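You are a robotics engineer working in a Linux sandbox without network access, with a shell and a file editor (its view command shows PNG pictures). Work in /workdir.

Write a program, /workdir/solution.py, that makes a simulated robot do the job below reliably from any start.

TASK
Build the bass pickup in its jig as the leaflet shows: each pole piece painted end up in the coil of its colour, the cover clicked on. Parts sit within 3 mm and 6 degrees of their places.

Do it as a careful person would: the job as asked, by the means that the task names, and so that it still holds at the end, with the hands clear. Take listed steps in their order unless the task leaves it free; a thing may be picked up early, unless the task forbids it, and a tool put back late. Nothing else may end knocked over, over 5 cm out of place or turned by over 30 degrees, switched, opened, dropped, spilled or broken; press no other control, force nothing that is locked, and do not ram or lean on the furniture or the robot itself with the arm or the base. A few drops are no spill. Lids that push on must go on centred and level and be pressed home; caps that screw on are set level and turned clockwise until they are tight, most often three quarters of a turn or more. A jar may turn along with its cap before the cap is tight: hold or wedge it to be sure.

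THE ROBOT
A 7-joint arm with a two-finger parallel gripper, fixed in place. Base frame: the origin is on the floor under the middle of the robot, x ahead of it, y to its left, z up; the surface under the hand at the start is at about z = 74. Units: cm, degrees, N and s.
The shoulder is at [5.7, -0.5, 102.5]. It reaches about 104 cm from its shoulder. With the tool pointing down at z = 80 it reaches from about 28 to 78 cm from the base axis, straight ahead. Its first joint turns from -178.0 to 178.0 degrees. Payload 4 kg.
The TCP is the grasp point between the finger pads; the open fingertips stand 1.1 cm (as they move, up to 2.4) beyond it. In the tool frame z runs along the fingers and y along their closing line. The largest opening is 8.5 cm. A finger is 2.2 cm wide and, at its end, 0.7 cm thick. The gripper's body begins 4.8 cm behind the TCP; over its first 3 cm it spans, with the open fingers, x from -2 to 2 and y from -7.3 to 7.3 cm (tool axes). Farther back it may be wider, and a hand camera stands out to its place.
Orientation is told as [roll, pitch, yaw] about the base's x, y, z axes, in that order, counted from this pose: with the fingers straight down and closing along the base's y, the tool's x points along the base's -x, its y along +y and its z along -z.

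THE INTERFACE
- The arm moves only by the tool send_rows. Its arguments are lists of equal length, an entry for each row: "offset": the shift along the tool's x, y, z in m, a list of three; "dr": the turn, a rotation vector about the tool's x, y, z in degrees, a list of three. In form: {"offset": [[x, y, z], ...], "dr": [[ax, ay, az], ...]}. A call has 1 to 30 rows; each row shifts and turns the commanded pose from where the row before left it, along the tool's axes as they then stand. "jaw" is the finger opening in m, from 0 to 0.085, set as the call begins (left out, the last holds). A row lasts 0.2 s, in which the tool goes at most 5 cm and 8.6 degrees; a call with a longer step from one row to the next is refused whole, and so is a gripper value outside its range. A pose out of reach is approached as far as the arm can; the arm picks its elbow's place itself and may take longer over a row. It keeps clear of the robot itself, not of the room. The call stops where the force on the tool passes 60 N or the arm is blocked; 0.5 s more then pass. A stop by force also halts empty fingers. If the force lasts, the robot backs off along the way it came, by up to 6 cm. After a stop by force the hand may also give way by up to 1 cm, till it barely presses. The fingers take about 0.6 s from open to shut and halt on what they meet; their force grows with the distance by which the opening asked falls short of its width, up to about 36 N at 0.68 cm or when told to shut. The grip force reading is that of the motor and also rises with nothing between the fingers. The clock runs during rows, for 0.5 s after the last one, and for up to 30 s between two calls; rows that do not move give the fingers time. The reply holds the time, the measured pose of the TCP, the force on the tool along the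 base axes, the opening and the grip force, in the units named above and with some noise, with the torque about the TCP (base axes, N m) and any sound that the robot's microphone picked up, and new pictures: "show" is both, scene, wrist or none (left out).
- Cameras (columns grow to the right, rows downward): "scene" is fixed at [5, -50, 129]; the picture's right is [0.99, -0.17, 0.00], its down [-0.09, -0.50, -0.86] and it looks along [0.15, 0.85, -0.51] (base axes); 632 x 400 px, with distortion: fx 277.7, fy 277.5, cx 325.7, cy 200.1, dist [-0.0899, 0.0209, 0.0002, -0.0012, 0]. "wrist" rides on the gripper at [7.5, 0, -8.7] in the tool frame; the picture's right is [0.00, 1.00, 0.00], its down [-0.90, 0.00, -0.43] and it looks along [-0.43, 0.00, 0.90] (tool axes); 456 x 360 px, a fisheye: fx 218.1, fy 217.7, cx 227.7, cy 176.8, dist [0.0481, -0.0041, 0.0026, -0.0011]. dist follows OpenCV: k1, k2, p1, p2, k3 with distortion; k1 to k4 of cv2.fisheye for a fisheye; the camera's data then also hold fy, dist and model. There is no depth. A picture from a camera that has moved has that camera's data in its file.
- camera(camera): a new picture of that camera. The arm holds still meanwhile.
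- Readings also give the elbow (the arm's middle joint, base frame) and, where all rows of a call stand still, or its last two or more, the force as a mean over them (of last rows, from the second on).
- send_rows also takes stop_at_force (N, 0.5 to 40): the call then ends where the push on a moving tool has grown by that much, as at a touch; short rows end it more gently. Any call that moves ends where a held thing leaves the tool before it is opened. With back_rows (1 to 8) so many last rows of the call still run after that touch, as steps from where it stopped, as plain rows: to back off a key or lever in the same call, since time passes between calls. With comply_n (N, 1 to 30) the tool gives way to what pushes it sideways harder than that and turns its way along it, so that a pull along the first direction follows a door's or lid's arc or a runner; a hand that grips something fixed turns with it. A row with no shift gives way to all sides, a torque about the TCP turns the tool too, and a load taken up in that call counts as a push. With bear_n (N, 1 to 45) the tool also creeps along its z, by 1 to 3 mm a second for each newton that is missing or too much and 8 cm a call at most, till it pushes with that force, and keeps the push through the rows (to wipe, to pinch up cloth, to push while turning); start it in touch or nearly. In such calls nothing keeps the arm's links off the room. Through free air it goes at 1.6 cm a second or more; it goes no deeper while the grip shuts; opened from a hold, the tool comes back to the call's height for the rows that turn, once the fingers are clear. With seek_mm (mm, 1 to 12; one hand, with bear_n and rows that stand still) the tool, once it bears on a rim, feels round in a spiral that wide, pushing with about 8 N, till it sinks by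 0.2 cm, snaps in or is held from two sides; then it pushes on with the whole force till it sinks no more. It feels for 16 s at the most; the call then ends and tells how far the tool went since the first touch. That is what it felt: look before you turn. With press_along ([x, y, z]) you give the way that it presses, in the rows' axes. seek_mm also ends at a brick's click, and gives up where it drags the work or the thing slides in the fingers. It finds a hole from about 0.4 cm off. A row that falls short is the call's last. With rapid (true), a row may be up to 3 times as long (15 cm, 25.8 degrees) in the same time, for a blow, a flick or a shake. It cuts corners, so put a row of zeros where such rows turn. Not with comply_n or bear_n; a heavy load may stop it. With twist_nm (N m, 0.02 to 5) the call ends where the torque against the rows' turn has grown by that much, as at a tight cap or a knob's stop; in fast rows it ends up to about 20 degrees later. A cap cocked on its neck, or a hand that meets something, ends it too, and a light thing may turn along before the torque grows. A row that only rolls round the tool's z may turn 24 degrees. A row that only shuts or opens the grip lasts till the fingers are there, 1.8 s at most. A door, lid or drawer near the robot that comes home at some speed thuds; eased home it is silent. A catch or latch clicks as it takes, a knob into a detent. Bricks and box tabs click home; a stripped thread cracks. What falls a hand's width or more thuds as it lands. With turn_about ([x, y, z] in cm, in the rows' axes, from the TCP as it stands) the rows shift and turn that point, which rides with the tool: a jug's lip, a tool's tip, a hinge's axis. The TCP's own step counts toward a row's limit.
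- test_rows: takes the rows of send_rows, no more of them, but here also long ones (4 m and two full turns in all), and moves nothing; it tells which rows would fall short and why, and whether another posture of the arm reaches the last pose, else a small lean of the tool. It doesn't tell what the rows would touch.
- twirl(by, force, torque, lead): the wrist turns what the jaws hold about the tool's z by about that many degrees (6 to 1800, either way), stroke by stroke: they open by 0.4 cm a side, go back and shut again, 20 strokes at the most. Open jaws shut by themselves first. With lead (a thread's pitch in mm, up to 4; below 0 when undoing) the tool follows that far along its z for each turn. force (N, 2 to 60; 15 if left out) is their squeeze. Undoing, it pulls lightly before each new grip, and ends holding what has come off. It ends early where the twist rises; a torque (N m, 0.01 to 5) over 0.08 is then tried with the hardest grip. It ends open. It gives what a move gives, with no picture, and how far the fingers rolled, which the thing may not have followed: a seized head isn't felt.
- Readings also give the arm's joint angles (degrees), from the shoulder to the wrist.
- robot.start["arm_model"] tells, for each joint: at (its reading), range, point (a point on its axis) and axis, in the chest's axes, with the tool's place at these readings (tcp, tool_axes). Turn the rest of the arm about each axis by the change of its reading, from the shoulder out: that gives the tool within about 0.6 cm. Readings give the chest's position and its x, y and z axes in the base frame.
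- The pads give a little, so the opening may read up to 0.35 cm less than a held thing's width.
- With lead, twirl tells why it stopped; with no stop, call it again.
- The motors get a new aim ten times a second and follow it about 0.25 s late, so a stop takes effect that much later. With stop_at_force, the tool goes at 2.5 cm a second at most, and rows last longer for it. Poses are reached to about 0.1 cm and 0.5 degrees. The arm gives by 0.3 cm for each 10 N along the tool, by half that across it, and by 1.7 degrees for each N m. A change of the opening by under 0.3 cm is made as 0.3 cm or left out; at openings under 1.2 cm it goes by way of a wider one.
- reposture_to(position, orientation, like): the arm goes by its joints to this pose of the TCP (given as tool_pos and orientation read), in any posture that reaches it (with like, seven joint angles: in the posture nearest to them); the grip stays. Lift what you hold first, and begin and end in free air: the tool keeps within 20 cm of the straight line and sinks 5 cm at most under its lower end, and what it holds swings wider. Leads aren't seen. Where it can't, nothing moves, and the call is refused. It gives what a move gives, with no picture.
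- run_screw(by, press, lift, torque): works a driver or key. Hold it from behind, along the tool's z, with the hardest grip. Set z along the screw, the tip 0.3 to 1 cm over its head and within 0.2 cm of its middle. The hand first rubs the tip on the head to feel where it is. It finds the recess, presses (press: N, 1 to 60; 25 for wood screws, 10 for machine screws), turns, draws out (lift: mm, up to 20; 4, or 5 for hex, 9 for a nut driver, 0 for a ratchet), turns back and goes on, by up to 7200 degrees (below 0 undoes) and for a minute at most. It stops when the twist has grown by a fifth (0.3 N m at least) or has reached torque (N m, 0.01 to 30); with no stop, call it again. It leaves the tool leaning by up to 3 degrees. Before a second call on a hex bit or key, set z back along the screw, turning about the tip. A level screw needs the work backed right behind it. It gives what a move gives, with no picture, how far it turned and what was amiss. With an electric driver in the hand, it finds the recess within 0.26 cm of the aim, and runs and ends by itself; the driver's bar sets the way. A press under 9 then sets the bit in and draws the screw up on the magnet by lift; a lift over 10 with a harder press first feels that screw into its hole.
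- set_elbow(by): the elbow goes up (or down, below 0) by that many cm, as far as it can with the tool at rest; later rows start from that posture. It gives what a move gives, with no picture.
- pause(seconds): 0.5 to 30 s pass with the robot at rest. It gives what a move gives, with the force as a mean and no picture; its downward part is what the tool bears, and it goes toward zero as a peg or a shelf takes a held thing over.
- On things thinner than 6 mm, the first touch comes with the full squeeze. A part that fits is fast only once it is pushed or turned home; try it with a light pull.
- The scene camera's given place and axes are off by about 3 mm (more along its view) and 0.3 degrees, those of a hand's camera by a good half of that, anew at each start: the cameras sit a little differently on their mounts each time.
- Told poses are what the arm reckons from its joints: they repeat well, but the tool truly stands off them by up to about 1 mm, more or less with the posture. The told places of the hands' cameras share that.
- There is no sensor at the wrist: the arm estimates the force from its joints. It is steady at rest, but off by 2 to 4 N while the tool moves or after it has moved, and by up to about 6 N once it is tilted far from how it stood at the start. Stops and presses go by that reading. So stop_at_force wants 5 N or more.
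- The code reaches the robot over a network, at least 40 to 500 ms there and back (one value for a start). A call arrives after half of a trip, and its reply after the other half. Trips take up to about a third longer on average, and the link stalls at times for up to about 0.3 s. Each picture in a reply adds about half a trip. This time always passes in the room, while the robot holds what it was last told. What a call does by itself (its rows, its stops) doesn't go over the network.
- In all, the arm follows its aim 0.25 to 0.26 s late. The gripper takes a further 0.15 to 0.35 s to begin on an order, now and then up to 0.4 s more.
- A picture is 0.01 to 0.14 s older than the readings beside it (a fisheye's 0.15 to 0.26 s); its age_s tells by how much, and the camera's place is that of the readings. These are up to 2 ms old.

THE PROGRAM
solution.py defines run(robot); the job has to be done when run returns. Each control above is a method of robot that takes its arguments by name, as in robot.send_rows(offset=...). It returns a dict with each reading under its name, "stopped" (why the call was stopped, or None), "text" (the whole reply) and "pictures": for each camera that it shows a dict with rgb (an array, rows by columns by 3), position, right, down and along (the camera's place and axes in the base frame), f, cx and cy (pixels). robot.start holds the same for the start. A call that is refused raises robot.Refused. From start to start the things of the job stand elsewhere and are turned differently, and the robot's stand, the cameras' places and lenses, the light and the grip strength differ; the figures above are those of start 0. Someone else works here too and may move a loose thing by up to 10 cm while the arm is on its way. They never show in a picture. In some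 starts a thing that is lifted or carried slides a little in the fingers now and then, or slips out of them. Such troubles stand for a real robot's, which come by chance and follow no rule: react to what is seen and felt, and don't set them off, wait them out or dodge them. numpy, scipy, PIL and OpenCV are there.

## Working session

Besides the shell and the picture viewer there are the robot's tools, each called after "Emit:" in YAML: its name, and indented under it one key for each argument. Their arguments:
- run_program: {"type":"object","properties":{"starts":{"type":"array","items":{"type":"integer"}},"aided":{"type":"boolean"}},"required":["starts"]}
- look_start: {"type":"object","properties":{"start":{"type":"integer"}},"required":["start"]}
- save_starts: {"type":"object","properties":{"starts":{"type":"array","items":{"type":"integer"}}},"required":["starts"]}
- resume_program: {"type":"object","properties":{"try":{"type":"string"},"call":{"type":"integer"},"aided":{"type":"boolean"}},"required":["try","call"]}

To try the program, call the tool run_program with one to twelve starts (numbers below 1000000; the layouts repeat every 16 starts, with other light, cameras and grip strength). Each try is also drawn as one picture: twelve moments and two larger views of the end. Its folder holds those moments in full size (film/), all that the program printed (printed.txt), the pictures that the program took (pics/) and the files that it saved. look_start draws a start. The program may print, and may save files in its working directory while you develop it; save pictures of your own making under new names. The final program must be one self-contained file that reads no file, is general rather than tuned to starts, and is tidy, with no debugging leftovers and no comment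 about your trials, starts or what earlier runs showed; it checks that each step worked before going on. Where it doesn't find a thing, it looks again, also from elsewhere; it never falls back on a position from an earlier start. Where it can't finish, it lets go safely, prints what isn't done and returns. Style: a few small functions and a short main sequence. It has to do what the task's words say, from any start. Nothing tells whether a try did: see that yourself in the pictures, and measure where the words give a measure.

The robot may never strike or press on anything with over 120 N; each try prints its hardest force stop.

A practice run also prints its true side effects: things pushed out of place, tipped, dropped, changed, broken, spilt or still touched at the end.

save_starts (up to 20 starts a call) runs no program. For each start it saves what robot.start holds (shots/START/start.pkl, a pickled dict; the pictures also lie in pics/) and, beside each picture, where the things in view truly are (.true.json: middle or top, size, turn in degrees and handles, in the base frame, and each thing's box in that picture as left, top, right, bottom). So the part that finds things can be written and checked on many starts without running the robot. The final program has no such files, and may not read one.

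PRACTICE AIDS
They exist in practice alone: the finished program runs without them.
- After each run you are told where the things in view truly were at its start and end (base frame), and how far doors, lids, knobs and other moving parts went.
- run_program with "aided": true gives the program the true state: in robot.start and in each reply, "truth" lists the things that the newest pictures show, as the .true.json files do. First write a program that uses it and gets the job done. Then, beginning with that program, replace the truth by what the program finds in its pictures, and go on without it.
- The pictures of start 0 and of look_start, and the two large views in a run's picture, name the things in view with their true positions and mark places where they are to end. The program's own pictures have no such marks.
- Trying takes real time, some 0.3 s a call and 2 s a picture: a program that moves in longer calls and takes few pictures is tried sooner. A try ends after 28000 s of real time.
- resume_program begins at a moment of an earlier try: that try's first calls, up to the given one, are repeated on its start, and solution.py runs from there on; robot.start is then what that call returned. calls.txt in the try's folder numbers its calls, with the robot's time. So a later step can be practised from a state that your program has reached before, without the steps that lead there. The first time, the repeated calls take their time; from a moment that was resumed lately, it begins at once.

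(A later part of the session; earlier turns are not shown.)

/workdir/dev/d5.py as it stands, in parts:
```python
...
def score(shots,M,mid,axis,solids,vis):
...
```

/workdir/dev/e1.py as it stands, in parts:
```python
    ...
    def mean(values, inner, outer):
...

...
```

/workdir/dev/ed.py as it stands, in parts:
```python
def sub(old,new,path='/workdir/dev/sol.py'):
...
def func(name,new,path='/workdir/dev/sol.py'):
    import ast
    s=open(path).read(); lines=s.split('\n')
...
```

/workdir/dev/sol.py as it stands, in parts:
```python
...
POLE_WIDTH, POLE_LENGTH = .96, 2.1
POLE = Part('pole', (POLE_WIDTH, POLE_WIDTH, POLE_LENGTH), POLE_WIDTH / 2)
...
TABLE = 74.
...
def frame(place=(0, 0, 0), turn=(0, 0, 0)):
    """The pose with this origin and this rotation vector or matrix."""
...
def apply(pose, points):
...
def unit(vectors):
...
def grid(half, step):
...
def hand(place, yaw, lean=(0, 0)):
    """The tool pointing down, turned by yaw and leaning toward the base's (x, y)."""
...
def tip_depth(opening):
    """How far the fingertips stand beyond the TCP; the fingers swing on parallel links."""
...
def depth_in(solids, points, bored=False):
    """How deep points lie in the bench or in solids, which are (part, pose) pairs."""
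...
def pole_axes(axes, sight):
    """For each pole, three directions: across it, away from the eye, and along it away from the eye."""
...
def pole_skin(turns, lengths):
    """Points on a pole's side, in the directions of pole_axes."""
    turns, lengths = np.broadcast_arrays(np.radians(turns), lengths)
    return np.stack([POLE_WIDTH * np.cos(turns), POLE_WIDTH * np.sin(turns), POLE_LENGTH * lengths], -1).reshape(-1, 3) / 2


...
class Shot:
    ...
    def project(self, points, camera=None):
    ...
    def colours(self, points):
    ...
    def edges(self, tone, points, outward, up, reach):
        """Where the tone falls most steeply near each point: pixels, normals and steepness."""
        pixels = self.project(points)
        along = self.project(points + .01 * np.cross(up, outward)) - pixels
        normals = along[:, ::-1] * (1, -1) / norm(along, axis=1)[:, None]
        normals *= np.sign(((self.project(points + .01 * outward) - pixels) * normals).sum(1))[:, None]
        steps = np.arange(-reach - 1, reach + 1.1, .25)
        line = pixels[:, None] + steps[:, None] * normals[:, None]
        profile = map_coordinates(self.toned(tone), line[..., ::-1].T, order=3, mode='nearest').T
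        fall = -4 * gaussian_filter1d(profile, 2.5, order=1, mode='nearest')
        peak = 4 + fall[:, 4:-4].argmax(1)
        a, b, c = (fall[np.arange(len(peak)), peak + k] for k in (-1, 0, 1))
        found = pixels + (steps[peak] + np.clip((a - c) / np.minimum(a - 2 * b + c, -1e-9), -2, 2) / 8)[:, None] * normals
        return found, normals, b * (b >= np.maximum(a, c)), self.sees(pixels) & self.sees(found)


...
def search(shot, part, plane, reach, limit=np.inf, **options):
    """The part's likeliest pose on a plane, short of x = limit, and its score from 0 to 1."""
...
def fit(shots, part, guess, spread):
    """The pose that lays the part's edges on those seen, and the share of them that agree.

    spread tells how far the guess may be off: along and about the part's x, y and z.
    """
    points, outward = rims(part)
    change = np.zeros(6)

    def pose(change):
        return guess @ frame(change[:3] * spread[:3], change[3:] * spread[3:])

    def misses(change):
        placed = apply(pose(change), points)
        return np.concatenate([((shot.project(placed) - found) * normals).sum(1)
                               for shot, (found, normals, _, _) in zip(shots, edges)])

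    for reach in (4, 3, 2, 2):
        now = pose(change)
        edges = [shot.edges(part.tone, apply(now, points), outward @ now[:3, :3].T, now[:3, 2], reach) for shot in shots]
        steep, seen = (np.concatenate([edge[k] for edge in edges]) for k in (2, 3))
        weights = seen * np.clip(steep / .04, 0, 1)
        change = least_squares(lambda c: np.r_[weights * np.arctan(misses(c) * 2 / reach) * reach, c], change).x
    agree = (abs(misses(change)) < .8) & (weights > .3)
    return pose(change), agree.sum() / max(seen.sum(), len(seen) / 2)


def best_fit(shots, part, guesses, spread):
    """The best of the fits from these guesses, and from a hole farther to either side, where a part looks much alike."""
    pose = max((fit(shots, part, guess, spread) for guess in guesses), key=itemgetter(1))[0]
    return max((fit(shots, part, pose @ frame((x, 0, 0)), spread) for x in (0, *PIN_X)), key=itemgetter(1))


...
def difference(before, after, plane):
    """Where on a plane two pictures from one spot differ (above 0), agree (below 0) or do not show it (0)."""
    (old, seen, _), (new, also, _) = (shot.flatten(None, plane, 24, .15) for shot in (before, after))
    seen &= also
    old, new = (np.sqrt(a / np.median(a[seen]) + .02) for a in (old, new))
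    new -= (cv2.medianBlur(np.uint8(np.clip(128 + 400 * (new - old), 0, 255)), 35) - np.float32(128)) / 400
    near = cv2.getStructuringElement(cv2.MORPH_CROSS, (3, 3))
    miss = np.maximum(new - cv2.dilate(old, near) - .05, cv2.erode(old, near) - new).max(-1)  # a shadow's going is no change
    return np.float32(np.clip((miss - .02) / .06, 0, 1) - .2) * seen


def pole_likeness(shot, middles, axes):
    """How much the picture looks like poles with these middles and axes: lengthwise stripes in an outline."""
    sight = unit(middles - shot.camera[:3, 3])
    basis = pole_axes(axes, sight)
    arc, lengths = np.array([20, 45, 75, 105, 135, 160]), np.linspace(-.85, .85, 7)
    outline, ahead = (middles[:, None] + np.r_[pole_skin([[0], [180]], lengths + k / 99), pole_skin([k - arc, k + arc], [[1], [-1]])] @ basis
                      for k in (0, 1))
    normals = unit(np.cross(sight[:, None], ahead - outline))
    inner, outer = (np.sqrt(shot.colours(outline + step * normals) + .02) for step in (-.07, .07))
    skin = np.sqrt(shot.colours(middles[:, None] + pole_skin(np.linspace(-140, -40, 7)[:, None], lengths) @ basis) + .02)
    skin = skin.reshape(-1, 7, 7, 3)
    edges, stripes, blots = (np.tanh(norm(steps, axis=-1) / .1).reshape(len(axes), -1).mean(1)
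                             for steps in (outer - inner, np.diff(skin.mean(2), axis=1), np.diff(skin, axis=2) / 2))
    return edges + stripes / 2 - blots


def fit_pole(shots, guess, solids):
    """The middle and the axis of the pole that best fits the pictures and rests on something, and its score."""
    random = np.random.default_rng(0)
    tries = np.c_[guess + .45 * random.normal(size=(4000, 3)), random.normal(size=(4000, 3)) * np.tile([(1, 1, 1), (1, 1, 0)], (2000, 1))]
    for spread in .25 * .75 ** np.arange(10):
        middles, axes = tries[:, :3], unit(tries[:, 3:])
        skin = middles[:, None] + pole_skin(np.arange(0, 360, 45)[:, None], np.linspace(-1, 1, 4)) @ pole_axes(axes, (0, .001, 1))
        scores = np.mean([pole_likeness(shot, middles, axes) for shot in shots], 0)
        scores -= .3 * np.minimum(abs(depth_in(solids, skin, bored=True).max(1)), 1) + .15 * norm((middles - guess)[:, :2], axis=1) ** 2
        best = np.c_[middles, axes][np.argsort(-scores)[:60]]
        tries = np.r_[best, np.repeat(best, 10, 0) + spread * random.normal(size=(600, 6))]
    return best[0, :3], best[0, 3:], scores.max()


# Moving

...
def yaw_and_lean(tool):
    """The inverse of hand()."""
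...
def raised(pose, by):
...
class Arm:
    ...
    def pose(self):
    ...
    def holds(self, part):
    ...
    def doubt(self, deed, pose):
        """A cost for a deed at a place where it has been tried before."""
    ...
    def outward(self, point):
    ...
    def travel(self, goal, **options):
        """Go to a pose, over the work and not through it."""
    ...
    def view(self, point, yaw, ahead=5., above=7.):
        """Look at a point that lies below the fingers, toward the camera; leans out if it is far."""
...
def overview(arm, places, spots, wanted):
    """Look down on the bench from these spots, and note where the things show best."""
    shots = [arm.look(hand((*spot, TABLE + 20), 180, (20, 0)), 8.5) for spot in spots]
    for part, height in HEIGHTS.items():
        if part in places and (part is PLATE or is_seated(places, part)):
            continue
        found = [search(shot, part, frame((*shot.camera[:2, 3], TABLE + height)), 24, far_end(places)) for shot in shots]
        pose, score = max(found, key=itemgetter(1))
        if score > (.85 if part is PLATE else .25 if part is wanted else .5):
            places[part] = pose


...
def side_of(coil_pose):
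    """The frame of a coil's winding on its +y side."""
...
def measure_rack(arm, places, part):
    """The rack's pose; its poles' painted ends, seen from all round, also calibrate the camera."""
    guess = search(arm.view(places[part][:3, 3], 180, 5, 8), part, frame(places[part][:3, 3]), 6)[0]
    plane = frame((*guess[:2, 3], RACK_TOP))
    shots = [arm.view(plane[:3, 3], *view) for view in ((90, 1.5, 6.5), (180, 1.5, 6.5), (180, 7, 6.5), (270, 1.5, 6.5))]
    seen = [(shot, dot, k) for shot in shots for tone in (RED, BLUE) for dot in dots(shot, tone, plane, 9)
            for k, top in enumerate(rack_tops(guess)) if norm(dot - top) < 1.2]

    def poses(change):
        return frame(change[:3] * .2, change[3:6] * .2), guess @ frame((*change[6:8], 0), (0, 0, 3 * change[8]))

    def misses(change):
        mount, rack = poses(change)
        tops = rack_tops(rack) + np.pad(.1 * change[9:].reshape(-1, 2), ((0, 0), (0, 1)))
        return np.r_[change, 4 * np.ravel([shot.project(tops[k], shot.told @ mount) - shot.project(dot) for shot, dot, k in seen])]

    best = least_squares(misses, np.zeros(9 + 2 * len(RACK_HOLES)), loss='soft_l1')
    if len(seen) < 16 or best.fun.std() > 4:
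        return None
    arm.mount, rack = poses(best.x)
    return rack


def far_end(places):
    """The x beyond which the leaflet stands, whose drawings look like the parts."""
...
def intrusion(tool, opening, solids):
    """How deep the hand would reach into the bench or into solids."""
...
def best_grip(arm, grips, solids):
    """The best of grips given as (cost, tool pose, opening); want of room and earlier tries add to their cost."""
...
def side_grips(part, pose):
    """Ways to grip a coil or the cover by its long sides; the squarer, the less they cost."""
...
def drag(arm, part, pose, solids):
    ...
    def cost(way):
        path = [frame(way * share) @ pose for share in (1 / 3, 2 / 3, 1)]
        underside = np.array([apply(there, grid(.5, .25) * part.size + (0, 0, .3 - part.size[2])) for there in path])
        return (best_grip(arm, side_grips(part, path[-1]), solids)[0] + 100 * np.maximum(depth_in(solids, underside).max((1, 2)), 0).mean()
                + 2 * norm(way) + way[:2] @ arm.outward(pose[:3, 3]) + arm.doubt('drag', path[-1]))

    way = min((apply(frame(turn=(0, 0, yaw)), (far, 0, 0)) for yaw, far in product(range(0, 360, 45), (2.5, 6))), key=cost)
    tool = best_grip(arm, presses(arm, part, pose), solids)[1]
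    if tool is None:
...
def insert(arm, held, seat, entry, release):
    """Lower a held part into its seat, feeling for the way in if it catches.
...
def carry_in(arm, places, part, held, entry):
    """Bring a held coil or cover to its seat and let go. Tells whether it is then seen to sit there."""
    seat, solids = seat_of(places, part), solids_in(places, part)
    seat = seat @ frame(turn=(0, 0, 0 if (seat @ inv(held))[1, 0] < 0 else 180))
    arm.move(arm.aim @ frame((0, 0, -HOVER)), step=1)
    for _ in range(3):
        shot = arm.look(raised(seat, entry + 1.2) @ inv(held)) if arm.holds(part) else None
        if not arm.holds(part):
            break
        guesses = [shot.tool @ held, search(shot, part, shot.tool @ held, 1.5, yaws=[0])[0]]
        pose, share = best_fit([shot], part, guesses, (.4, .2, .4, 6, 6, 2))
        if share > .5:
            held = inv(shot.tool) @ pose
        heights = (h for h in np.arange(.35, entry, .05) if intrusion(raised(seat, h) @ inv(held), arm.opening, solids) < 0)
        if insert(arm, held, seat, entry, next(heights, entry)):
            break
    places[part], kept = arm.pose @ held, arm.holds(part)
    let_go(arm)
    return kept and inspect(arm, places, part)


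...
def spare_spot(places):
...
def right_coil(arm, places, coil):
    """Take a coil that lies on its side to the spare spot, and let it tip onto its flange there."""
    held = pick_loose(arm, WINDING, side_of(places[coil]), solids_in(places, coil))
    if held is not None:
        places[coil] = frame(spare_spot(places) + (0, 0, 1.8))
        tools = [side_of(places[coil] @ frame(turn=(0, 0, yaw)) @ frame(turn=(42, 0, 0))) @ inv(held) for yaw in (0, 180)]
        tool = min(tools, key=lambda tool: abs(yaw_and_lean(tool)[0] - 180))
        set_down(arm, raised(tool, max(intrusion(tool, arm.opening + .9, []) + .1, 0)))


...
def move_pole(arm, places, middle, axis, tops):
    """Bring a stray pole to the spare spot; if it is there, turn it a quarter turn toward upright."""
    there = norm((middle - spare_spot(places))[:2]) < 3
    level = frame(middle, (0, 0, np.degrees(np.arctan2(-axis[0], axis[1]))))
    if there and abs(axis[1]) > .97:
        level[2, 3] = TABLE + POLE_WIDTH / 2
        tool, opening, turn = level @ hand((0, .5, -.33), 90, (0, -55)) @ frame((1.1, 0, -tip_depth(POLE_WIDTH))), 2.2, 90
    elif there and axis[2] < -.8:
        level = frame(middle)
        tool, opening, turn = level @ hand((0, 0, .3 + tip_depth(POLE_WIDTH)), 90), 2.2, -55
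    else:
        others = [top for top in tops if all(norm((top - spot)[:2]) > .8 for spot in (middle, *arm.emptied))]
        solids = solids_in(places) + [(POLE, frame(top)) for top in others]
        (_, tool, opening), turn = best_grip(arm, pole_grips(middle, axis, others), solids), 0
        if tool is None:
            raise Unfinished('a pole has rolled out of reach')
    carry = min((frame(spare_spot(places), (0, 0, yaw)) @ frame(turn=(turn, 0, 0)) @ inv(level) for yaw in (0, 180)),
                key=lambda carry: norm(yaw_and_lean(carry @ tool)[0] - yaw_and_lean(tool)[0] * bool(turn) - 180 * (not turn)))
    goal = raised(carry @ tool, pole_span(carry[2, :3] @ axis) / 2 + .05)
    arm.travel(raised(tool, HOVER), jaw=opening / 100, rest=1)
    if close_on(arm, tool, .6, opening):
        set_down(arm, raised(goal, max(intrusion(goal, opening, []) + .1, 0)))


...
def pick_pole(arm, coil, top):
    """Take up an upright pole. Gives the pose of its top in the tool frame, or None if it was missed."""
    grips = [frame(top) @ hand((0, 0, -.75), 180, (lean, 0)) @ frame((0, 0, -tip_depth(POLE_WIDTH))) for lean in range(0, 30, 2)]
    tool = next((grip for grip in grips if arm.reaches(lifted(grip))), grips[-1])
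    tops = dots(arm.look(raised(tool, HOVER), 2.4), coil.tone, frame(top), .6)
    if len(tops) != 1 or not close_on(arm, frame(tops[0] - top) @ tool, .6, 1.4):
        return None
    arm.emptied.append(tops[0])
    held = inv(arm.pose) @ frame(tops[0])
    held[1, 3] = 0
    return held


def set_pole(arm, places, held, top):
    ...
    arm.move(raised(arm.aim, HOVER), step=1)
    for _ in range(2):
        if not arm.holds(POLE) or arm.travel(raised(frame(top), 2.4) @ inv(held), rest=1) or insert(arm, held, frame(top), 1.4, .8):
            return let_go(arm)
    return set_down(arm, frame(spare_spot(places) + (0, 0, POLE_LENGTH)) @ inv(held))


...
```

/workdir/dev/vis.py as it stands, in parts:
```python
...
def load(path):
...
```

```bash
cd /workdir/dev; cp sol.py sol_v5.py; python3 - <<'E'
from ed import *
sub('''    return np.stack([POLE_WIDTH * np.cos(turns), POLE_WIDTH * np.sin(turns), POLE_LENGTH * lengths], -1).reshape(-1, 3) / 2
''','''    return np.stack([np.cos(turns), np.sin(turns), lengths], -1).reshape(-1, 3) * POLE.size / 2
''')
sub('''        found = pixels + (steps[peak] + np.clip((a - c) / np.minimum(a - 2 * b + c, -1e-9), -2, 2) / 8)[:, None] * normals
''','''        between = np.clip((a - c) / np.minimum(a - 2 * b + c, -1e-9), -2, 2) / 8
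        found = pixels + (steps[peak] + between)[:, None] * normals
''')
sub('''        edges = [shot.edges(part.tone, apply(now, points), outward @ now[:3, :3].T, now[:3, 2], reach) for shot in shots]
''','''        edges = [shot.edges(part.tone, apply(now, points), outward @ now[:3, :3].T, now[:3, 2], reach)
                 for shot in shots]
''')
sub('''"""The best of the fits from these guesses, and from a hole farther to either side, where a part looks much alike."""''',
    '''"""The best fit from these guesses, or from a hole farther to either side, where a part looks much alike."""''')
sub('''    miss = np.maximum(new - cv2.dilate(old, near) - .05, cv2.erode(old, near) - new).max(-1)  # a shadow's going is no change
''','''    brighter, darker = new - cv2.dilate(old, near), cv2.erode(old, near) - new
    miss = np.maximum(brighter - .05, darker).max(-1)  # where a pole was taken away, its shadow has gone
''')
sub('''    outline, ahead = (middles[:, None] + np.r_[pole_skin([[0], [180]], lengths + k / 99), pole_skin([k - arc, k + arc], [[1], [-1]])] @ basis
                      for k in (0, 1))
''','''    traces = [np.r_[pole_skin([[0], [180]], lengths + k / 99), pole_skin([k - arc, k + arc], [[1], [-1]])]
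              for k in (0, 1)]
    outline, ahead = (middles[:, None] + trace @ basis for trace in traces)
''')
sub('''    skin = np.sqrt(shot.colours(middles[:, None] + pole_skin(np.linspace(-140, -40, 7)[:, None], lengths) @ basis) + .02)
    skin = skin.reshape(-1, 7, 7, 3)
''','''    front = pole_skin(np.linspace(-140, -40, 7)[:, None], lengths)
    skin = np.sqrt(shot.colours(middles[:, None] + front @ basis) + .02).reshape(-1, 7, 7, 3)
''')
func('fit_pole','''def fit_pole(shots, guess, solids):
    """The middle and the axis of the pole that best fits the pictures and rests on something, and its score."""
    random = np.random.default_rng(0)
    half_lying = np.tile([(1, 1, 1), (1, 1, 0)], (2000, 1))
    tries = np.c_[guess + .45 * random.normal(size=(4000, 3)), half_lying * random.normal(size=(4000, 3))]
    skin = pole_skin(np.arange(0, 360, 45)[:, None], np.linspace(-1, 1, 4))
    for spread in .25 * .75 ** np.arange(10):
        middles, axes = tries[:, :3], unit(tries[:, 3:])
        sunk = depth_in(solids, middles[:, None] + skin @ pole_axes(axes, (0, .001, 1)), bored=True).max(1)
        scores = np.mean([pole_likeness(shot, middles, axes) for shot in shots], 0)
        scores -= .3 * np.minimum(abs(sunk), 1) + .15 * norm((middles - guess)[:, :2], axis=1) ** 2
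        best = np.c_[middles, axes][np.argsort(-scores)[:60]]
        tries = np.r_[best, np.repeat(best, 10, 0) + spread * random.normal(size=(600, 6))]
    return best[0, :3], best[0, 3:], scores.max()
''')
sub('''        found = [search(shot, part, frame((*shot.camera[:2, 3], TABLE + height)), 24, far_end(places)) for shot in shots]
''','''        found = [search(shot, part, frame((*shot.camera[:2, 3], TABLE + height)), 24, far_end(places))
                 for shot in shots]
''')
sub('''    shots = [arm.view(plane[:3, 3], *view) for view in ((90, 1.5, 6.5), (180, 1.5, 6.5), (180, 7, 6.5), (270, 1.5, 6.5))]
''','''    shots = [arm.view(plane[:3, 3], yaw, ahead, 6.5) for yaw, ahead in ((90, 1.5), (180, 1.5), (180, 7), (270, 1.5))]
''')
sub('''        return np.r_[change, 4 * np.ravel([shot.project(tops[k], shot.told @ mount) - shot.project(dot) for shot, dot, k in seen])]
''','''        pixels = [shot.project(tops[k], shot.told @ mount) - shot.project(dot) for shot, dot, k in seen]
        return np.r_[change, 4 * np.ravel(pixels)]
''')
sub('''        underside = np.array([apply(there, grid(.5, .25) * part.size + (0, 0, .3 - part.size[2])) for there in path])
        return (best_grip(arm, side_grips(part, path[-1]), solids)[0] + 100 * np.maximum(depth_in(solids, underside).max((1, 2)), 0).mean()
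                + 2 * norm(way) + way[:2] @ arm.outward(pose[:3, 3]) + arm.doubt('drag', path[-1]))

    way = min((apply(frame(turn=(0, 0, yaw)), (far, 0, 0)) for yaw, far in product(range(0, 360, 45), (2.5, 6))), key=cost)
''','''        underside = grid(.5, .25) * part.size + (0, 0, .3 - part.size[2])
        blocked = np.mean([max(depth_in(solids, apply(there, underside)).max(), 0) for there in path])
        return (best_grip(arm, side_grips(part, path[-1]), solids)[0] + 100 * blocked
                + 2 * norm(way) + way[:2] @ arm.outward(pose[:3, 3]) + arm.doubt('drag', path[-1]))

    ways = [apply(frame(turn=(0, 0, yaw)), (far, 0, 0)) for yaw, far in product(range(0, 360, 45), (2.5, 6))]
    way = min(ways, key=cost)
''')
sub('''        heights = (h for h in np.arange(.35, entry, .05) if intrusion(raised(seat, h) @ inv(held), arm.opening, solids) < 0)
''','''        heights = (height for height in np.arange(.35, entry, .05)
                   if intrusion(raised(seat, height) @ inv(held), arm.opening, solids) < 0)
''')
sub('''        tools = [side_of(places[coil] @ frame(turn=(0, 0, yaw)) @ frame(turn=(42, 0, 0))) @ inv(held) for yaw in (0, 180)]
        tool = min(tools, key=lambda tool: abs(yaw_and_lean(tool)[0] - 180))
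''','''        tipped = [places[coil] @ frame(turn=(0, 0, yaw)) @ frame(turn=(42, 0, 0)) for yaw in (0, 180)]
        tool = min((side_of(pose) @ inv(held) for pose in tipped), key=lambda tool: abs(yaw_and_lean(tool)[0] - 180))
''')
sub('''        tool, opening, turn = level @ hand((0, .5, -.33), 90, (0, -55)) @ frame((1.1, 0, -tip_depth(POLE_WIDTH))), 2.2, 90
''','''        tool = level @ hand((0, .5, -.33), 90, (0, -55)) @ frame((1.1, 0, -tip_depth(POLE_WIDTH)))
        opening, turn = 2.2, 90
''')
sub('''    carry = min((frame(spare_spot(places), (0, 0, yaw)) @ frame(turn=(turn, 0, 0)) @ inv(level) for yaw in (0, 180)),
                key=lambda carry: norm(yaw_and_lean(carry @ tool)[0] - yaw_and_lean(tool)[0] * bool(turn) - 180 * (not turn)))
''','''    carries = [frame(spare_spot(places), (0, 0, yaw)) @ frame(turn=(turn, 0, 0)) @ inv(level) for yaw in (0, 180)]
    handy_yaw = yaw_and_lean(tool)[0] if turn else 180
    carry = min(carries, key=lambda carry: abs(yaw_and_lean(carry @ tool)[0] - handy_yaw))
''')
sub('''    grips = [frame(top) @ hand((0, 0, -.75), 180, (lean, 0)) @ frame((0, 0, -tip_depth(POLE_WIDTH))) for lean in range(0, 30, 2)]
''','''    grips = [hand(top - (0, 0, .75), 180, (lean, 0)) @ frame((0, 0, -tip_depth(POLE_WIDTH)))
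             for lean in range(0, 30, 2)]
''')
sub('''    for _ in range(2):
        if not arm.holds(POLE) or arm.travel(raised(frame(top), 2.4) @ inv(held), rest=1) or insert(arm, held, frame(top), 1.4, .8):
''','''    seat = frame(top)
    over = raised(seat, 2.4) @ inv(held)
    for _ in range(2):
        if not arm.holds(POLE) or arm.travel(over, rest=1) or insert(arm, held, seat, 1.4, .8):
''')
E
awk 'length>120{print FNR": "$0}' sol.py; python3 -m py_compile sol.py; ls ../shots | wc -l
python3 - <<'E'
import pickle,numpy as np,cv2,json,glob
from PIL import Image,ImageDraw
W=Image.new('RGB',(1280,1040))
for k in range(16):
    s=pickle.load(open(f'/workdir/shots/{k}/start.pkl','rb')); p=s['pictures']['scene']
    t=[t for t in json.load(open(glob.glob(f'/workdir/shots/{k}/pics/*scene.true.json')[0]))['things'] if 'leaflet' in t['name']][0]
    im=Image.fromarray(p['rgb']).crop(t['box']).resize((320,260),Image.LANCZOS); ImageDraw.Draw(im).text((3,3),str(k),fill='yellow'); W.paste(im,(k%4*320,k//4*260))
W.save('/tmp/m1.png')
E
```

```text
16Traceback (most recent call last):
  File "<stdin>", line 6, in <module>
IndexError: list index out of range
```

View /tmp/m1.png

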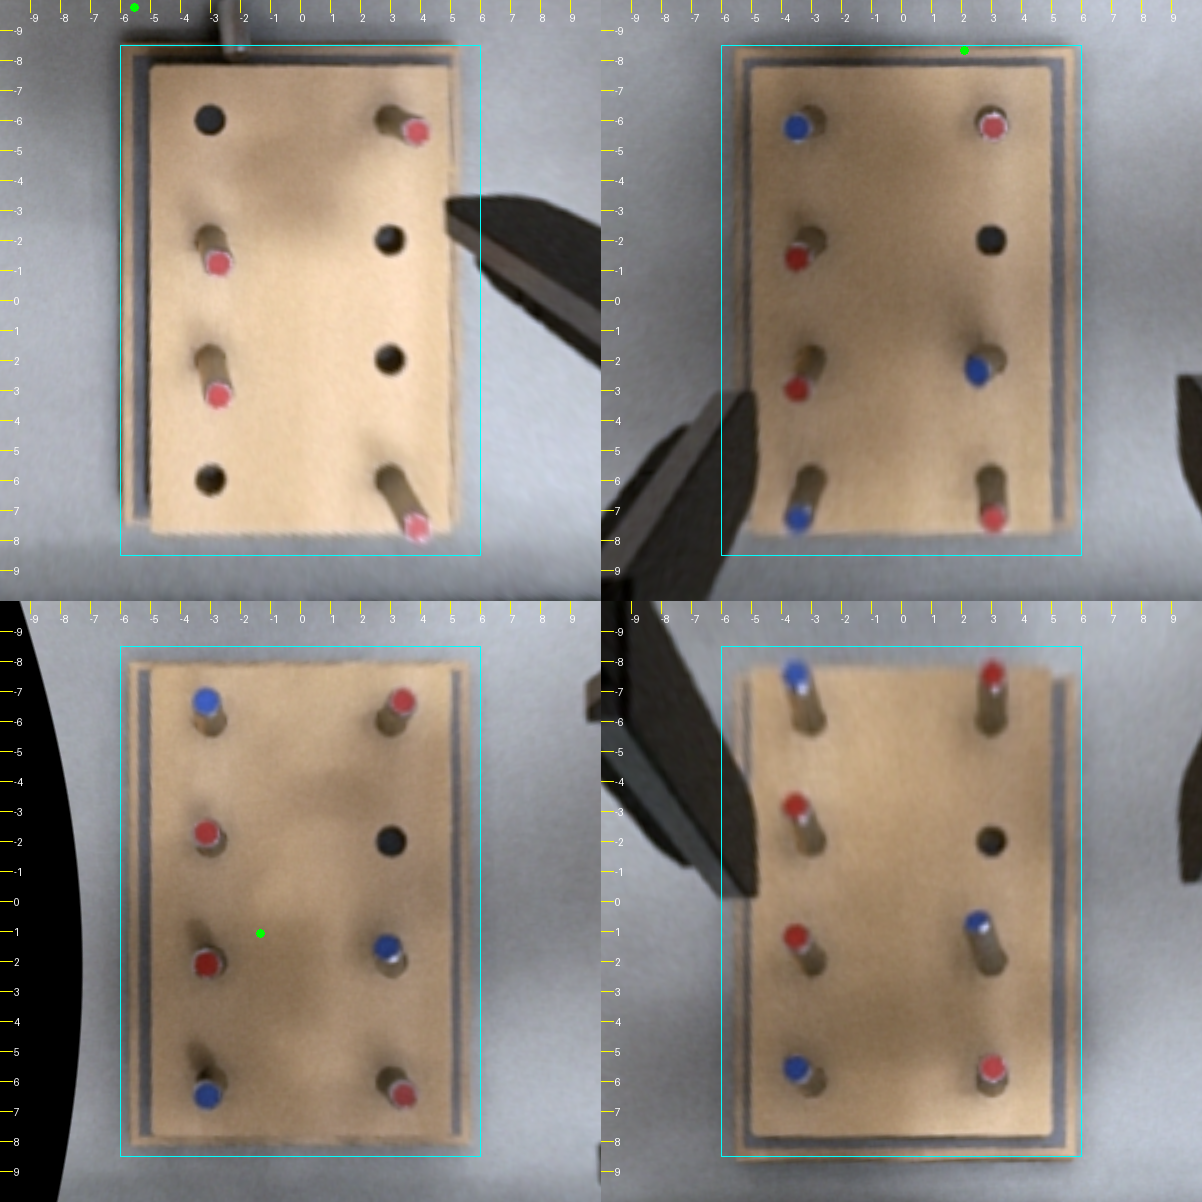

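```bash
cd /workdir && cp dev/sol.py solution.py && wc -l solution.py && sed -n 1,330p solution.py
```

```text
977 solution.py
"""Build a bass pickup in its jig: two coils, eight pole pieces, the cover.

Lengths are in cm and angles in degrees. A pose is a 4 x 4 matrix. A part's frame lies in the
middle of its top face, with x along the part and z up.
"""
from collections import namedtuple
from itertools import islice, product
from operator import itemgetter

import cv2
import numpy as np
from numpy.linalg import inv, norm
from scipy.ndimage import gaussian_filter1d, map_coordinates
from scipy.optimize import least_squares
from scipy.spatial.transform import Rotation

# tone: weights of red, green and blue under which the top face is brighter than what adjoins it.
# Of several sets of weights, the one that gives the least counts. border: the rim that lacks this tone.
Part = namedtuple('Part', 'name size corner holes tone border', defaults=((), None, 0))
RED, BLUE, CREAM, BRASS = (1, -1.5, .5), (0, -1, 1), (.3, 1, -.7), (.5, .5, -1)
COPPER = ((1, -1.2, 0), (0, 1, -1))
POLE_X, PIN_X, ROW_Y = (-2.88, -.96, .96, 2.88), (-1.92, 1.92), 1.135
POLE_WIDTH, POLE_LENGTH = .96, 2.1
POLE = Part('pole', (POLE_WIDTH, POLE_WIDTH, POLE_LENGTH), POLE_WIDTH / 2)
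COIL_HOLES = (*((x, 0, .465) for x in POLE_X), *((x, 0, .175) for x in PIN_X))
BLUE_COIL = Part('blue coil', (8.2, 2.12, 1.4), .5, COIL_HOLES, BLUE)
RED_COIL = Part('red coil', (8.2, 2.12, 1.4), .5, COIL_HOLES, RED)
WINDING = Part('fallen coil', (8.2, 1.4, 2.12), .1, (), COPPER, .2)
COVER = Part('cover', (9.1, 5.1, 1.7), .4, tuple(product(POLE_X, (-ROW_Y, ROW_Y), [.52])), CREAM)
PLATE = Part('base plate', (9.5, 5.52, .3), .1, (), BRASS)
RACK = Part('pole rack', (17, 12, 1.5), .1, (), BRASS)
RACK_HOLES = tuple(product((-6, -2, 2, 6), (-3, 3), [.58]))
# The blocks that make up the rack, and the plate with its jig, and their places in these things' frames.
BLOCKS = {RACK: [(Part('block', (15.6, 10), 0, RACK_HOLES), (0, 0, 0)), (RACK, (0, 0, -.75))],
          PLATE: [(PLATE, (0, 0, 0)), (Part('jig', (16, 11), 0), (0, 0, -.3)),
                  *((Part('long wall', (6.7, .8), 0), (0, y, .4)) for y in (-3.2, 3.2)),
                  *((Part('short wall', (.8, 3), 0), (x, 0, .4)) for x in (-5.2, 5.2))]}
GRIP_DEPTH = {BLUE_COIL: .6, RED_COIL: .55, WINDING: .9, COVER: .9}

TABLE = 74.
HEIGHTS = {PLATE: 2.9, RACK: 1.5, BLUE_COIL: 2.1, RED_COIL: 2.1, COVER: 2.4}  # of the top faces over the table
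RACK_TOP = TABLE + 2.9
CLEAR = TABLE + 9.3
HOVER = 2.5
SURVEYS = [((57, 0), (57, 25), (57, -25)), ((47, -35), (47, -12), (47, 12)), ((63, 35), (63, 12), (63, -12), (63, -35))]
TRIES = 8
TOOL_DOWN = np.diag([-1., 1., -1.])


# Geometry

def frame(place=(0, 0, 0), turn=(0, 0, 0)):
    """The pose with this origin and this rotation vector or matrix."""
    pose = np.eye(4)
    pose[:3, :3] = turn if np.ndim(turn) == 2 else Rotation.from_rotvec(turn, degrees=True).as_matrix()
    pose[:3, 3] = place
    return pose


def apply(pose, points):
    return np.asarray(points, float) @ pose[:3, :3].T + pose[:3, 3]


def unit(vectors):
    return vectors / (norm(vectors, axis=-1, keepdims=True) + 1e-9)


def grid(half, step):
    ticks = np.arange(-half, half + step / 2, step)
    return np.stack(np.broadcast_arrays(ticks[:, None], ticks, 0.), -1)


def turn_of(pose):
    return Rotation.from_matrix(pose[:3, :3]).as_rotvec(degrees=True)


def hand(place, yaw, lean=(0, 0)):
    """The tool pointing down, turned by yaw and leaning toward the base's (x, y)."""
    return frame(place, (lean[1], -lean[0], 0)) @ frame(turn=(0, 0, yaw)) @ frame(turn=TOOL_DOWN)


def tool_pose(reply):
    turn = Rotation.from_euler('xyz', reply['orientation'], degrees=True).as_matrix()
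    return frame(reply['tool_pos'], turn @ TOOL_DOWN)


def tip_depth(opening):
    """How far the fingertips stand beyond the TCP; the fingers swing on parallel links."""
    return np.sqrt(5.715 ** 2 - (opening / 2 - .6) ** 2) - 3.275


def finger_boxes(opening):
    """The x, y and z spans, in the tool frame, of each finger's pad, backing and linkage."""
    tip, side = tip_depth(opening), opening / 2
    one = [((-1.1, 1.1), (side, side + .7), (tip - 3.8, tip)),
           ((-.9, .9), (side, side + 1.3), (tip - 3.8, tip - .8)),
           ((-1.6, 1.6), (side, side + 3.3), (-6, tip - 4.1))]
    return [(x, (sign * y[0], sign * y[1]), z) for x, y, z in one for sign in (1, -1)]


def face_depth(part, x, y, bored=False):
    """How far these points lie inside the outline of the part's top face and, if bored, outside its holes."""
    a, b = abs(x) - part.size[0] / 2 + part.corner, abs(y) - part.size[1] / 2 + part.corner
    depth = part.corner - np.hypot(np.maximum(a, 0), np.maximum(b, 0)) - np.minimum(np.maximum(a, b), 0)
    for u, v, radius in part.holes * bored:
        depth = np.minimum(depth, np.hypot(x - u, y - v) - radius)
    return depth


def depth_in(solids, points, bored=False):
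    """How deep points lie in the bench or in solids, which are (part, pose) pairs."""
    depths = TABLE - points[..., 2]
    for part, pose in solids:
        x, y, z = np.moveaxis(apply(inv(pose), points), -1, 0)
        depths = np.maximum(depths, np.minimum(face_depth(part, x, y, bored), -z))
    return depths


def pole_span(cosine):
    """How wide a pole is in a direction that has this cosine with its axis."""
    return POLE_LENGTH * abs(cosine) + POLE_WIDTH * np.sqrt(max(1 - cosine ** 2, 0))


def pole_axes(axes, sight):
    """For each pole, three directions: across it, away from the eye, and along it away from the eye."""
    across = unit(np.cross(axes, sight))
    return np.stack([across, np.cross(across, axes), axes * np.where((axes * sight).sum(1) < 0, -1, 1)[:, None]], 1)


def pole_skin(turns, lengths):
    """Points on a pole's side, in the directions of pole_axes."""
    turns, lengths = np.broadcast_arrays(np.radians(turns), lengths)
    return np.stack([np.cos(turns), np.sin(turns), lengths], -1).reshape(-1, 3) * POLE.size / 2


def rims(part):
    """Points on the edges of the top face, and the directions in which they leave that face."""
    x, y = np.array(part.size[:2]) / 2 - part.border
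    if part is PLATE:  # the jig's walls mirror the plate everywhere but at its corners
        xs, ys = x - np.linspace(.15, .55, 5), y - np.linspace(.15, .65, 5)
    else:
        xs, ys = np.arange(.15, x - part.corner, .3), np.arange(.1, y - part.corner, .2)
    found = [(a * u, b * y, 0, 0, b, 0) for u, a, b in product(xs, (1, -1), (1, -1))]
    found += [(a * x, b * v, 0, a, 0, 0) for v, a, b in product(ys, (1, -1), (1, -1))]
    for u, v, radius in part.holes:
        for turn in np.linspace(0, 2 * np.pi, 20 if radius > .3 else 8, endpoint=False):
            found.append((u + radius * np.cos(turn), v + radius * np.sin(turn), 0, -np.cos(turn), -np.sin(turn), 0))
    return np.hsplit(np.array(found), 2)


# Seeing

class Shot:
    """A picture of the hand camera, with the table's colour made a neutral 1."""

    def __init__(self, reply, white, mount):
        self.lens = reply['pictures']['wrist']
        self.rgb = (self.lens['rgb'] / white).astype(np.float32)
        self.told = frame(self.lens['position'], np.column_stack([self.lens[k] for k in ('right', 'down', 'along')]))
        self.camera = self.told @ mount
        self.tool = tool_pose(reply)
        rows, columns = np.indices(self.rgb.shape[:2])
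        self.free = np.float32((np.hypot(columns - self.lens['cx'], rows - self.lens['cy']) < 1.05 * self.lens['f'])
                               & (rows < self.lens['cy'] + .57 * self.lens['f']))
        for box in finger_boxes(reply['width']):
            corners = self.project(apply(self.tool, list(product(*box))))
            cv2.fillConvexPoly(self.free, cv2.convexHull(np.int32(corners.round())), 0)

    def project(self, points, camera=None):
        seen = apply(inv(self.camera if camera is None else camera), points)
        radius = np.hypot(seen[..., 0], seen[..., 1]) + 1e-9
        angle = np.arctan2(radius, seen[..., 2])
        scale = angle * np.polyval([*self.lens['dist'][3::-1], 1], angle ** 2) / radius
        return seen[..., :2] * scale[..., None] * (self.lens['f'], self.lens['fy']) + (self.lens['cx'], self.lens['cy'])

    def sees(self, pixels):
        return map_coordinates(self.free, pixels[..., ::-1].T, order=1).T > .99

    def colours(self, points):
        return cv2.remap(self.rgb, np.float32(self.project(points)), None, cv2.INTER_LINEAR)

    def toned(self, tone):
        return self.rgb if tone is None else (self.rgb @ np.float32(tone).reshape(-1, 3).T).min(-1)

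    def flatten(self, tone, plane, half, step):
        """A tone as it lies on a plane: values, where they are seen, and their places on the plane."""
        places = grid(half, step)
        pixels = self.project(apply(plane, places))
        return cv2.remap(self.toned(tone), np.float32(pixels), None, cv2.INTER_LINEAR), self.sees(pixels), places

    def edges(self, tone, points, outward, up, reach):
        """Where the tone falls most steeply near each point: pixels, normals and steepness."""
        pixels = self.project(points)
        along = self.project(points + .01 * np.cross(up, outward)) - pixels
        normals = along[:, ::-1] * (1, -1) / norm(along, axis=1)[:, None]
        normals *= np.sign(((self.project(points + .01 * outward) - pixels) * normals).sum(1))[:, None]
        steps = np.arange(-reach - 1, reach + 1.1, .25)
        line = pixels[:, None] + steps[:, None] * normals[:, None]
        profile = map_coordinates(self.toned(tone), line[..., ::-1].T, order=3, mode='nearest').T
        fall = -4 * gaussian_filter1d(profile, 2.5, order=1, mode='nearest')
        peak = 4 + fall[:, 4:-4].argmax(1)
        a, b, c = (fall[np.arange(len(peak)), peak + k] for k in (-1, 0, 1))
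        between = np.clip((a - c) / np.minimum(a - 2 * b + c, -1e-9), -2, 2) / 8
        found = pixels + (steps[peak] + between)[:, None] * normals
        return found, normals, b * (b >= np.maximum(a, c)), self.sees(pixels) & self.sees(found)


def matches(shot, part, plane, reach, yaws=range(0, 180, 5)):
    """How well the part's top face matches the picture at places on a plane, and at which yaw."""
    margin = 0 if part is COVER else .4 + part.size[1] / 8
    step = min(part.size[1] / 10, .4)
    span = round((np.hypot(*part.size[:2]) / 2 + margin) / step)
    tone, seen, places = shot.flatten(part.tone, plane, reach + span * step, step)
    tone = np.float32(np.maximum(tone, 0) * seen)
    x, y = np.mgrid[-span:span + 1, -span:span + 1] * step
    scores = []
    for yaw in np.radians(yaws):
        u, v = x * np.cos(yaw) + y * np.sin(yaw), y * np.cos(yaw) - x * np.sin(yaw)
        window = np.float32(face_depth(part, u, v) - part.border > -margin)
        window /= window.sum()
        model = np.clip((face_depth(part, u, v, bored=True) - part.border) / step / 2 + .5, 0, 1)
        model -= (model * window).sum()
        model /= np.sqrt((model ** 2 * window).sum())
        match, mean, square = (cv2.matchTemplate(a, np.float32(b), cv2.TM_CCORR)
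                               for a, b in ((tone, model * window), (tone, window), (tone ** 2, window)))
        scores.append(match / np.sqrt(np.maximum(square - mean ** 2, 0) + .05 ** 2))
    return np.max(scores, 0), places[span:-span, span:-span], np.array(yaws)[np.argmax(scores, 0)]


def search(shot, part, plane, reach, limit=np.inf, **options):
    """The part's likeliest pose on a plane, short of x = limit, and its score from 0 to 1."""
    scores, places, yaws = matches(shot, part, plane, reach, **options)
    scores[apply(plane, places)[..., 0] > limit] = 0
    best = np.unravel_index(scores.argmax(), scores.shape)
    return plane @ frame(places[best], (0, 0, yaws[best])), scores[best]


def fit(shots, part, guess, spread):
    """The pose that lays the part's edges on those seen, and the share of them that agree.

    spread tells how far the guess may be off: along and about the part's x, y and z.
    """
    points, outward = rims(part)
    change = np.zeros(6)

    def pose(change):
        return guess @ frame(change[:3] * spread[:3], change[3:] * spread[3:])

    def misses(change):
        placed = apply(pose(change), points)
        return np.concatenate([((shot.project(placed) - found) * normals).sum(1)
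                               for shot, (found, normals, _, _) in zip(shots, edges)])

    for reach in (4, 3, 2, 2):
        now = pose(change)
        edges = [shot.edges(part.tone, apply(now, points), outward @ now[:3, :3].T, now[:3, 2], reach)
                 for shot in shots]
        steep, seen = (np.concatenate([edge[k] for edge in edges]) for k in (2, 3))
        weights = seen * np.clip(steep / .04, 0, 1)
        change = least_squares(lambda c: np.r_[weights * np.arctan(misses(c) * 2 / reach) * reach, c], change).x
    agree = (abs(misses(change)) < .8) & (weights > .3)
    return pose(change), agree.sum() / max(seen.sum(), len(seen) / 2)


def best_fit(shots, part, guesses, spread):
    """The best fit from these guesses, or from a hole farther to either side, where a part looks much alike."""
    pose = max((fit(shots, part, guess, spread) for guess in guesses), key=itemgetter(1))[0]
    return max((fit(shots, part, pose @ frame((x, 0, 0)), spread) for x in (0, *PIN_X)), key=itemgetter(1))


def paint(shot, tone, point):
    """Above 0 where the point shows red or blue paint, as the tone asks; below 0 for bare metal."""
    colour = shot.colours(point[None, None])[0, 0]
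    return colour[np.argmax(tone)] / (colour.sum() + .01) - .4


def dots(shot, tone, plane, reach):
    """The middles of the painted pole ends that show on a plane."""
    values, seen, places = shot.flatten(tone, plane, reach + .8, .05)
    smooth = cv2.GaussianBlur(values, (0, 0), 2)
    peaks = (smooth == cv2.dilate(smooth, np.ones((25, 25)))) & (smooth > .04)
    radius = np.hypot(*np.mgrid[-16:17, -16:17]) * .05
    found = []
    for row, column in np.argwhere(peaks[16:-16, 16:-16]):
        near = np.s_[row:row + 33, column:column + 33]
        around = smooth[near][(radius > .7) & (radius < .8)]
        peak, ground = smooth[near][16, 16], np.median(around)
        if peak - ground > .08 and around.max() < .6 * peak + .4 * ground and seen[near][radius < .5].all():
            weights = np.clip((values[near] - ground) / (peak - ground) - .4, 0, .3) * (radius < .7)
            if 70 < (weights > 0).sum() < 400:
                found.append(np.tensordot(weights, places[near], 2) / weights.sum())
    return [dot for dot in apply(plane, np.reshape(found, (-1, 3))) if paint(shot, tone, dot) > 0]


def shows_end(shot, coil, top):
    """Whether the coil's colour shows at this place about as strongly as round it, as it does not in an empty hole."""
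    values, _, places = shot.flatten(coil.tone, frame(top), .9, .05)
    return values[norm(places, axis=-1) < .18].mean() > .6 * np.percentile(values, 75)


def difference(before, after, plane):
    """Where on a plane two pictures from one spot differ (above 0), agree (below 0) or do not show it (0)."""
    (old, seen, _), (new, also, _) = (shot.flatten(None, plane, 24, .15) for shot in (before, after))
    seen &= also
    old, new = (np.sqrt(a / np.median(a[seen]) + .02) for a in (old, new))
    new -= (cv2.medianBlur(np.uint8(np.clip(128 + 400 * (new - old), 0, 255)), 35) - np.float32(128)) / 400
    near = cv2.getStructuringElement(cv2.MORPH_CROSS, (3, 3))
    brighter, darker = new - cv2.dilate(old, near), cv2.erode(old, near) - new
    miss = np.maximum(brighter - .05, darker).max(-1)  # where a pole was taken away, its shadow has gone
    return np.float32(np.clip((miss - .02) / .06, 0, 1) - .2) * seen


def pole_likeness(shot, middles, axes):
    """How much the picture looks like poles with these middles and axes: lengthwise stripes in an outline."""
    sight = unit(middles - shot.camera[:3, 3])
    basis = pole_axes(axes, sight)
    arc, lengths = np.array([20, 45, 75, 105, 135, 160]), np.linspace(-.85, .85, 7)
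    traces = [np.r_[pole_skin([[0], [180]], lengths + k / 99), pole_skin([k - arc, k + arc], [[1], [-1]])]
              for k in (0, 1)]
    outline, ahead = (middles[:, None] + trace @ basis for trace in traces)
    normals = unit(np.cross(sight[:, None], ahead - outline))
    inner, outer = (np.sqrt(shot.colours(outline + step * normals) + .02) for step in (-.07, .07))
    front = pole_skin(np.linspace(-140, -40, 7)[:, None], lengths)
    skin = np.sqrt(shot.colours(middles[:, None] + front @ basis) + .02).reshape(-1, 7, 7, 3)
    edges, stripes, blots = (np.tanh(norm(steps, axis=-1) / .1).reshape(len(axes), -1).mean(1)
                             for steps in (outer - inner, np.diff(skin.mean(2), axis=1), np.diff(skin, axis=2) / 2))
    return edges + stripes / 2 - blots


def fit_pole(shots, guess, solids):
```

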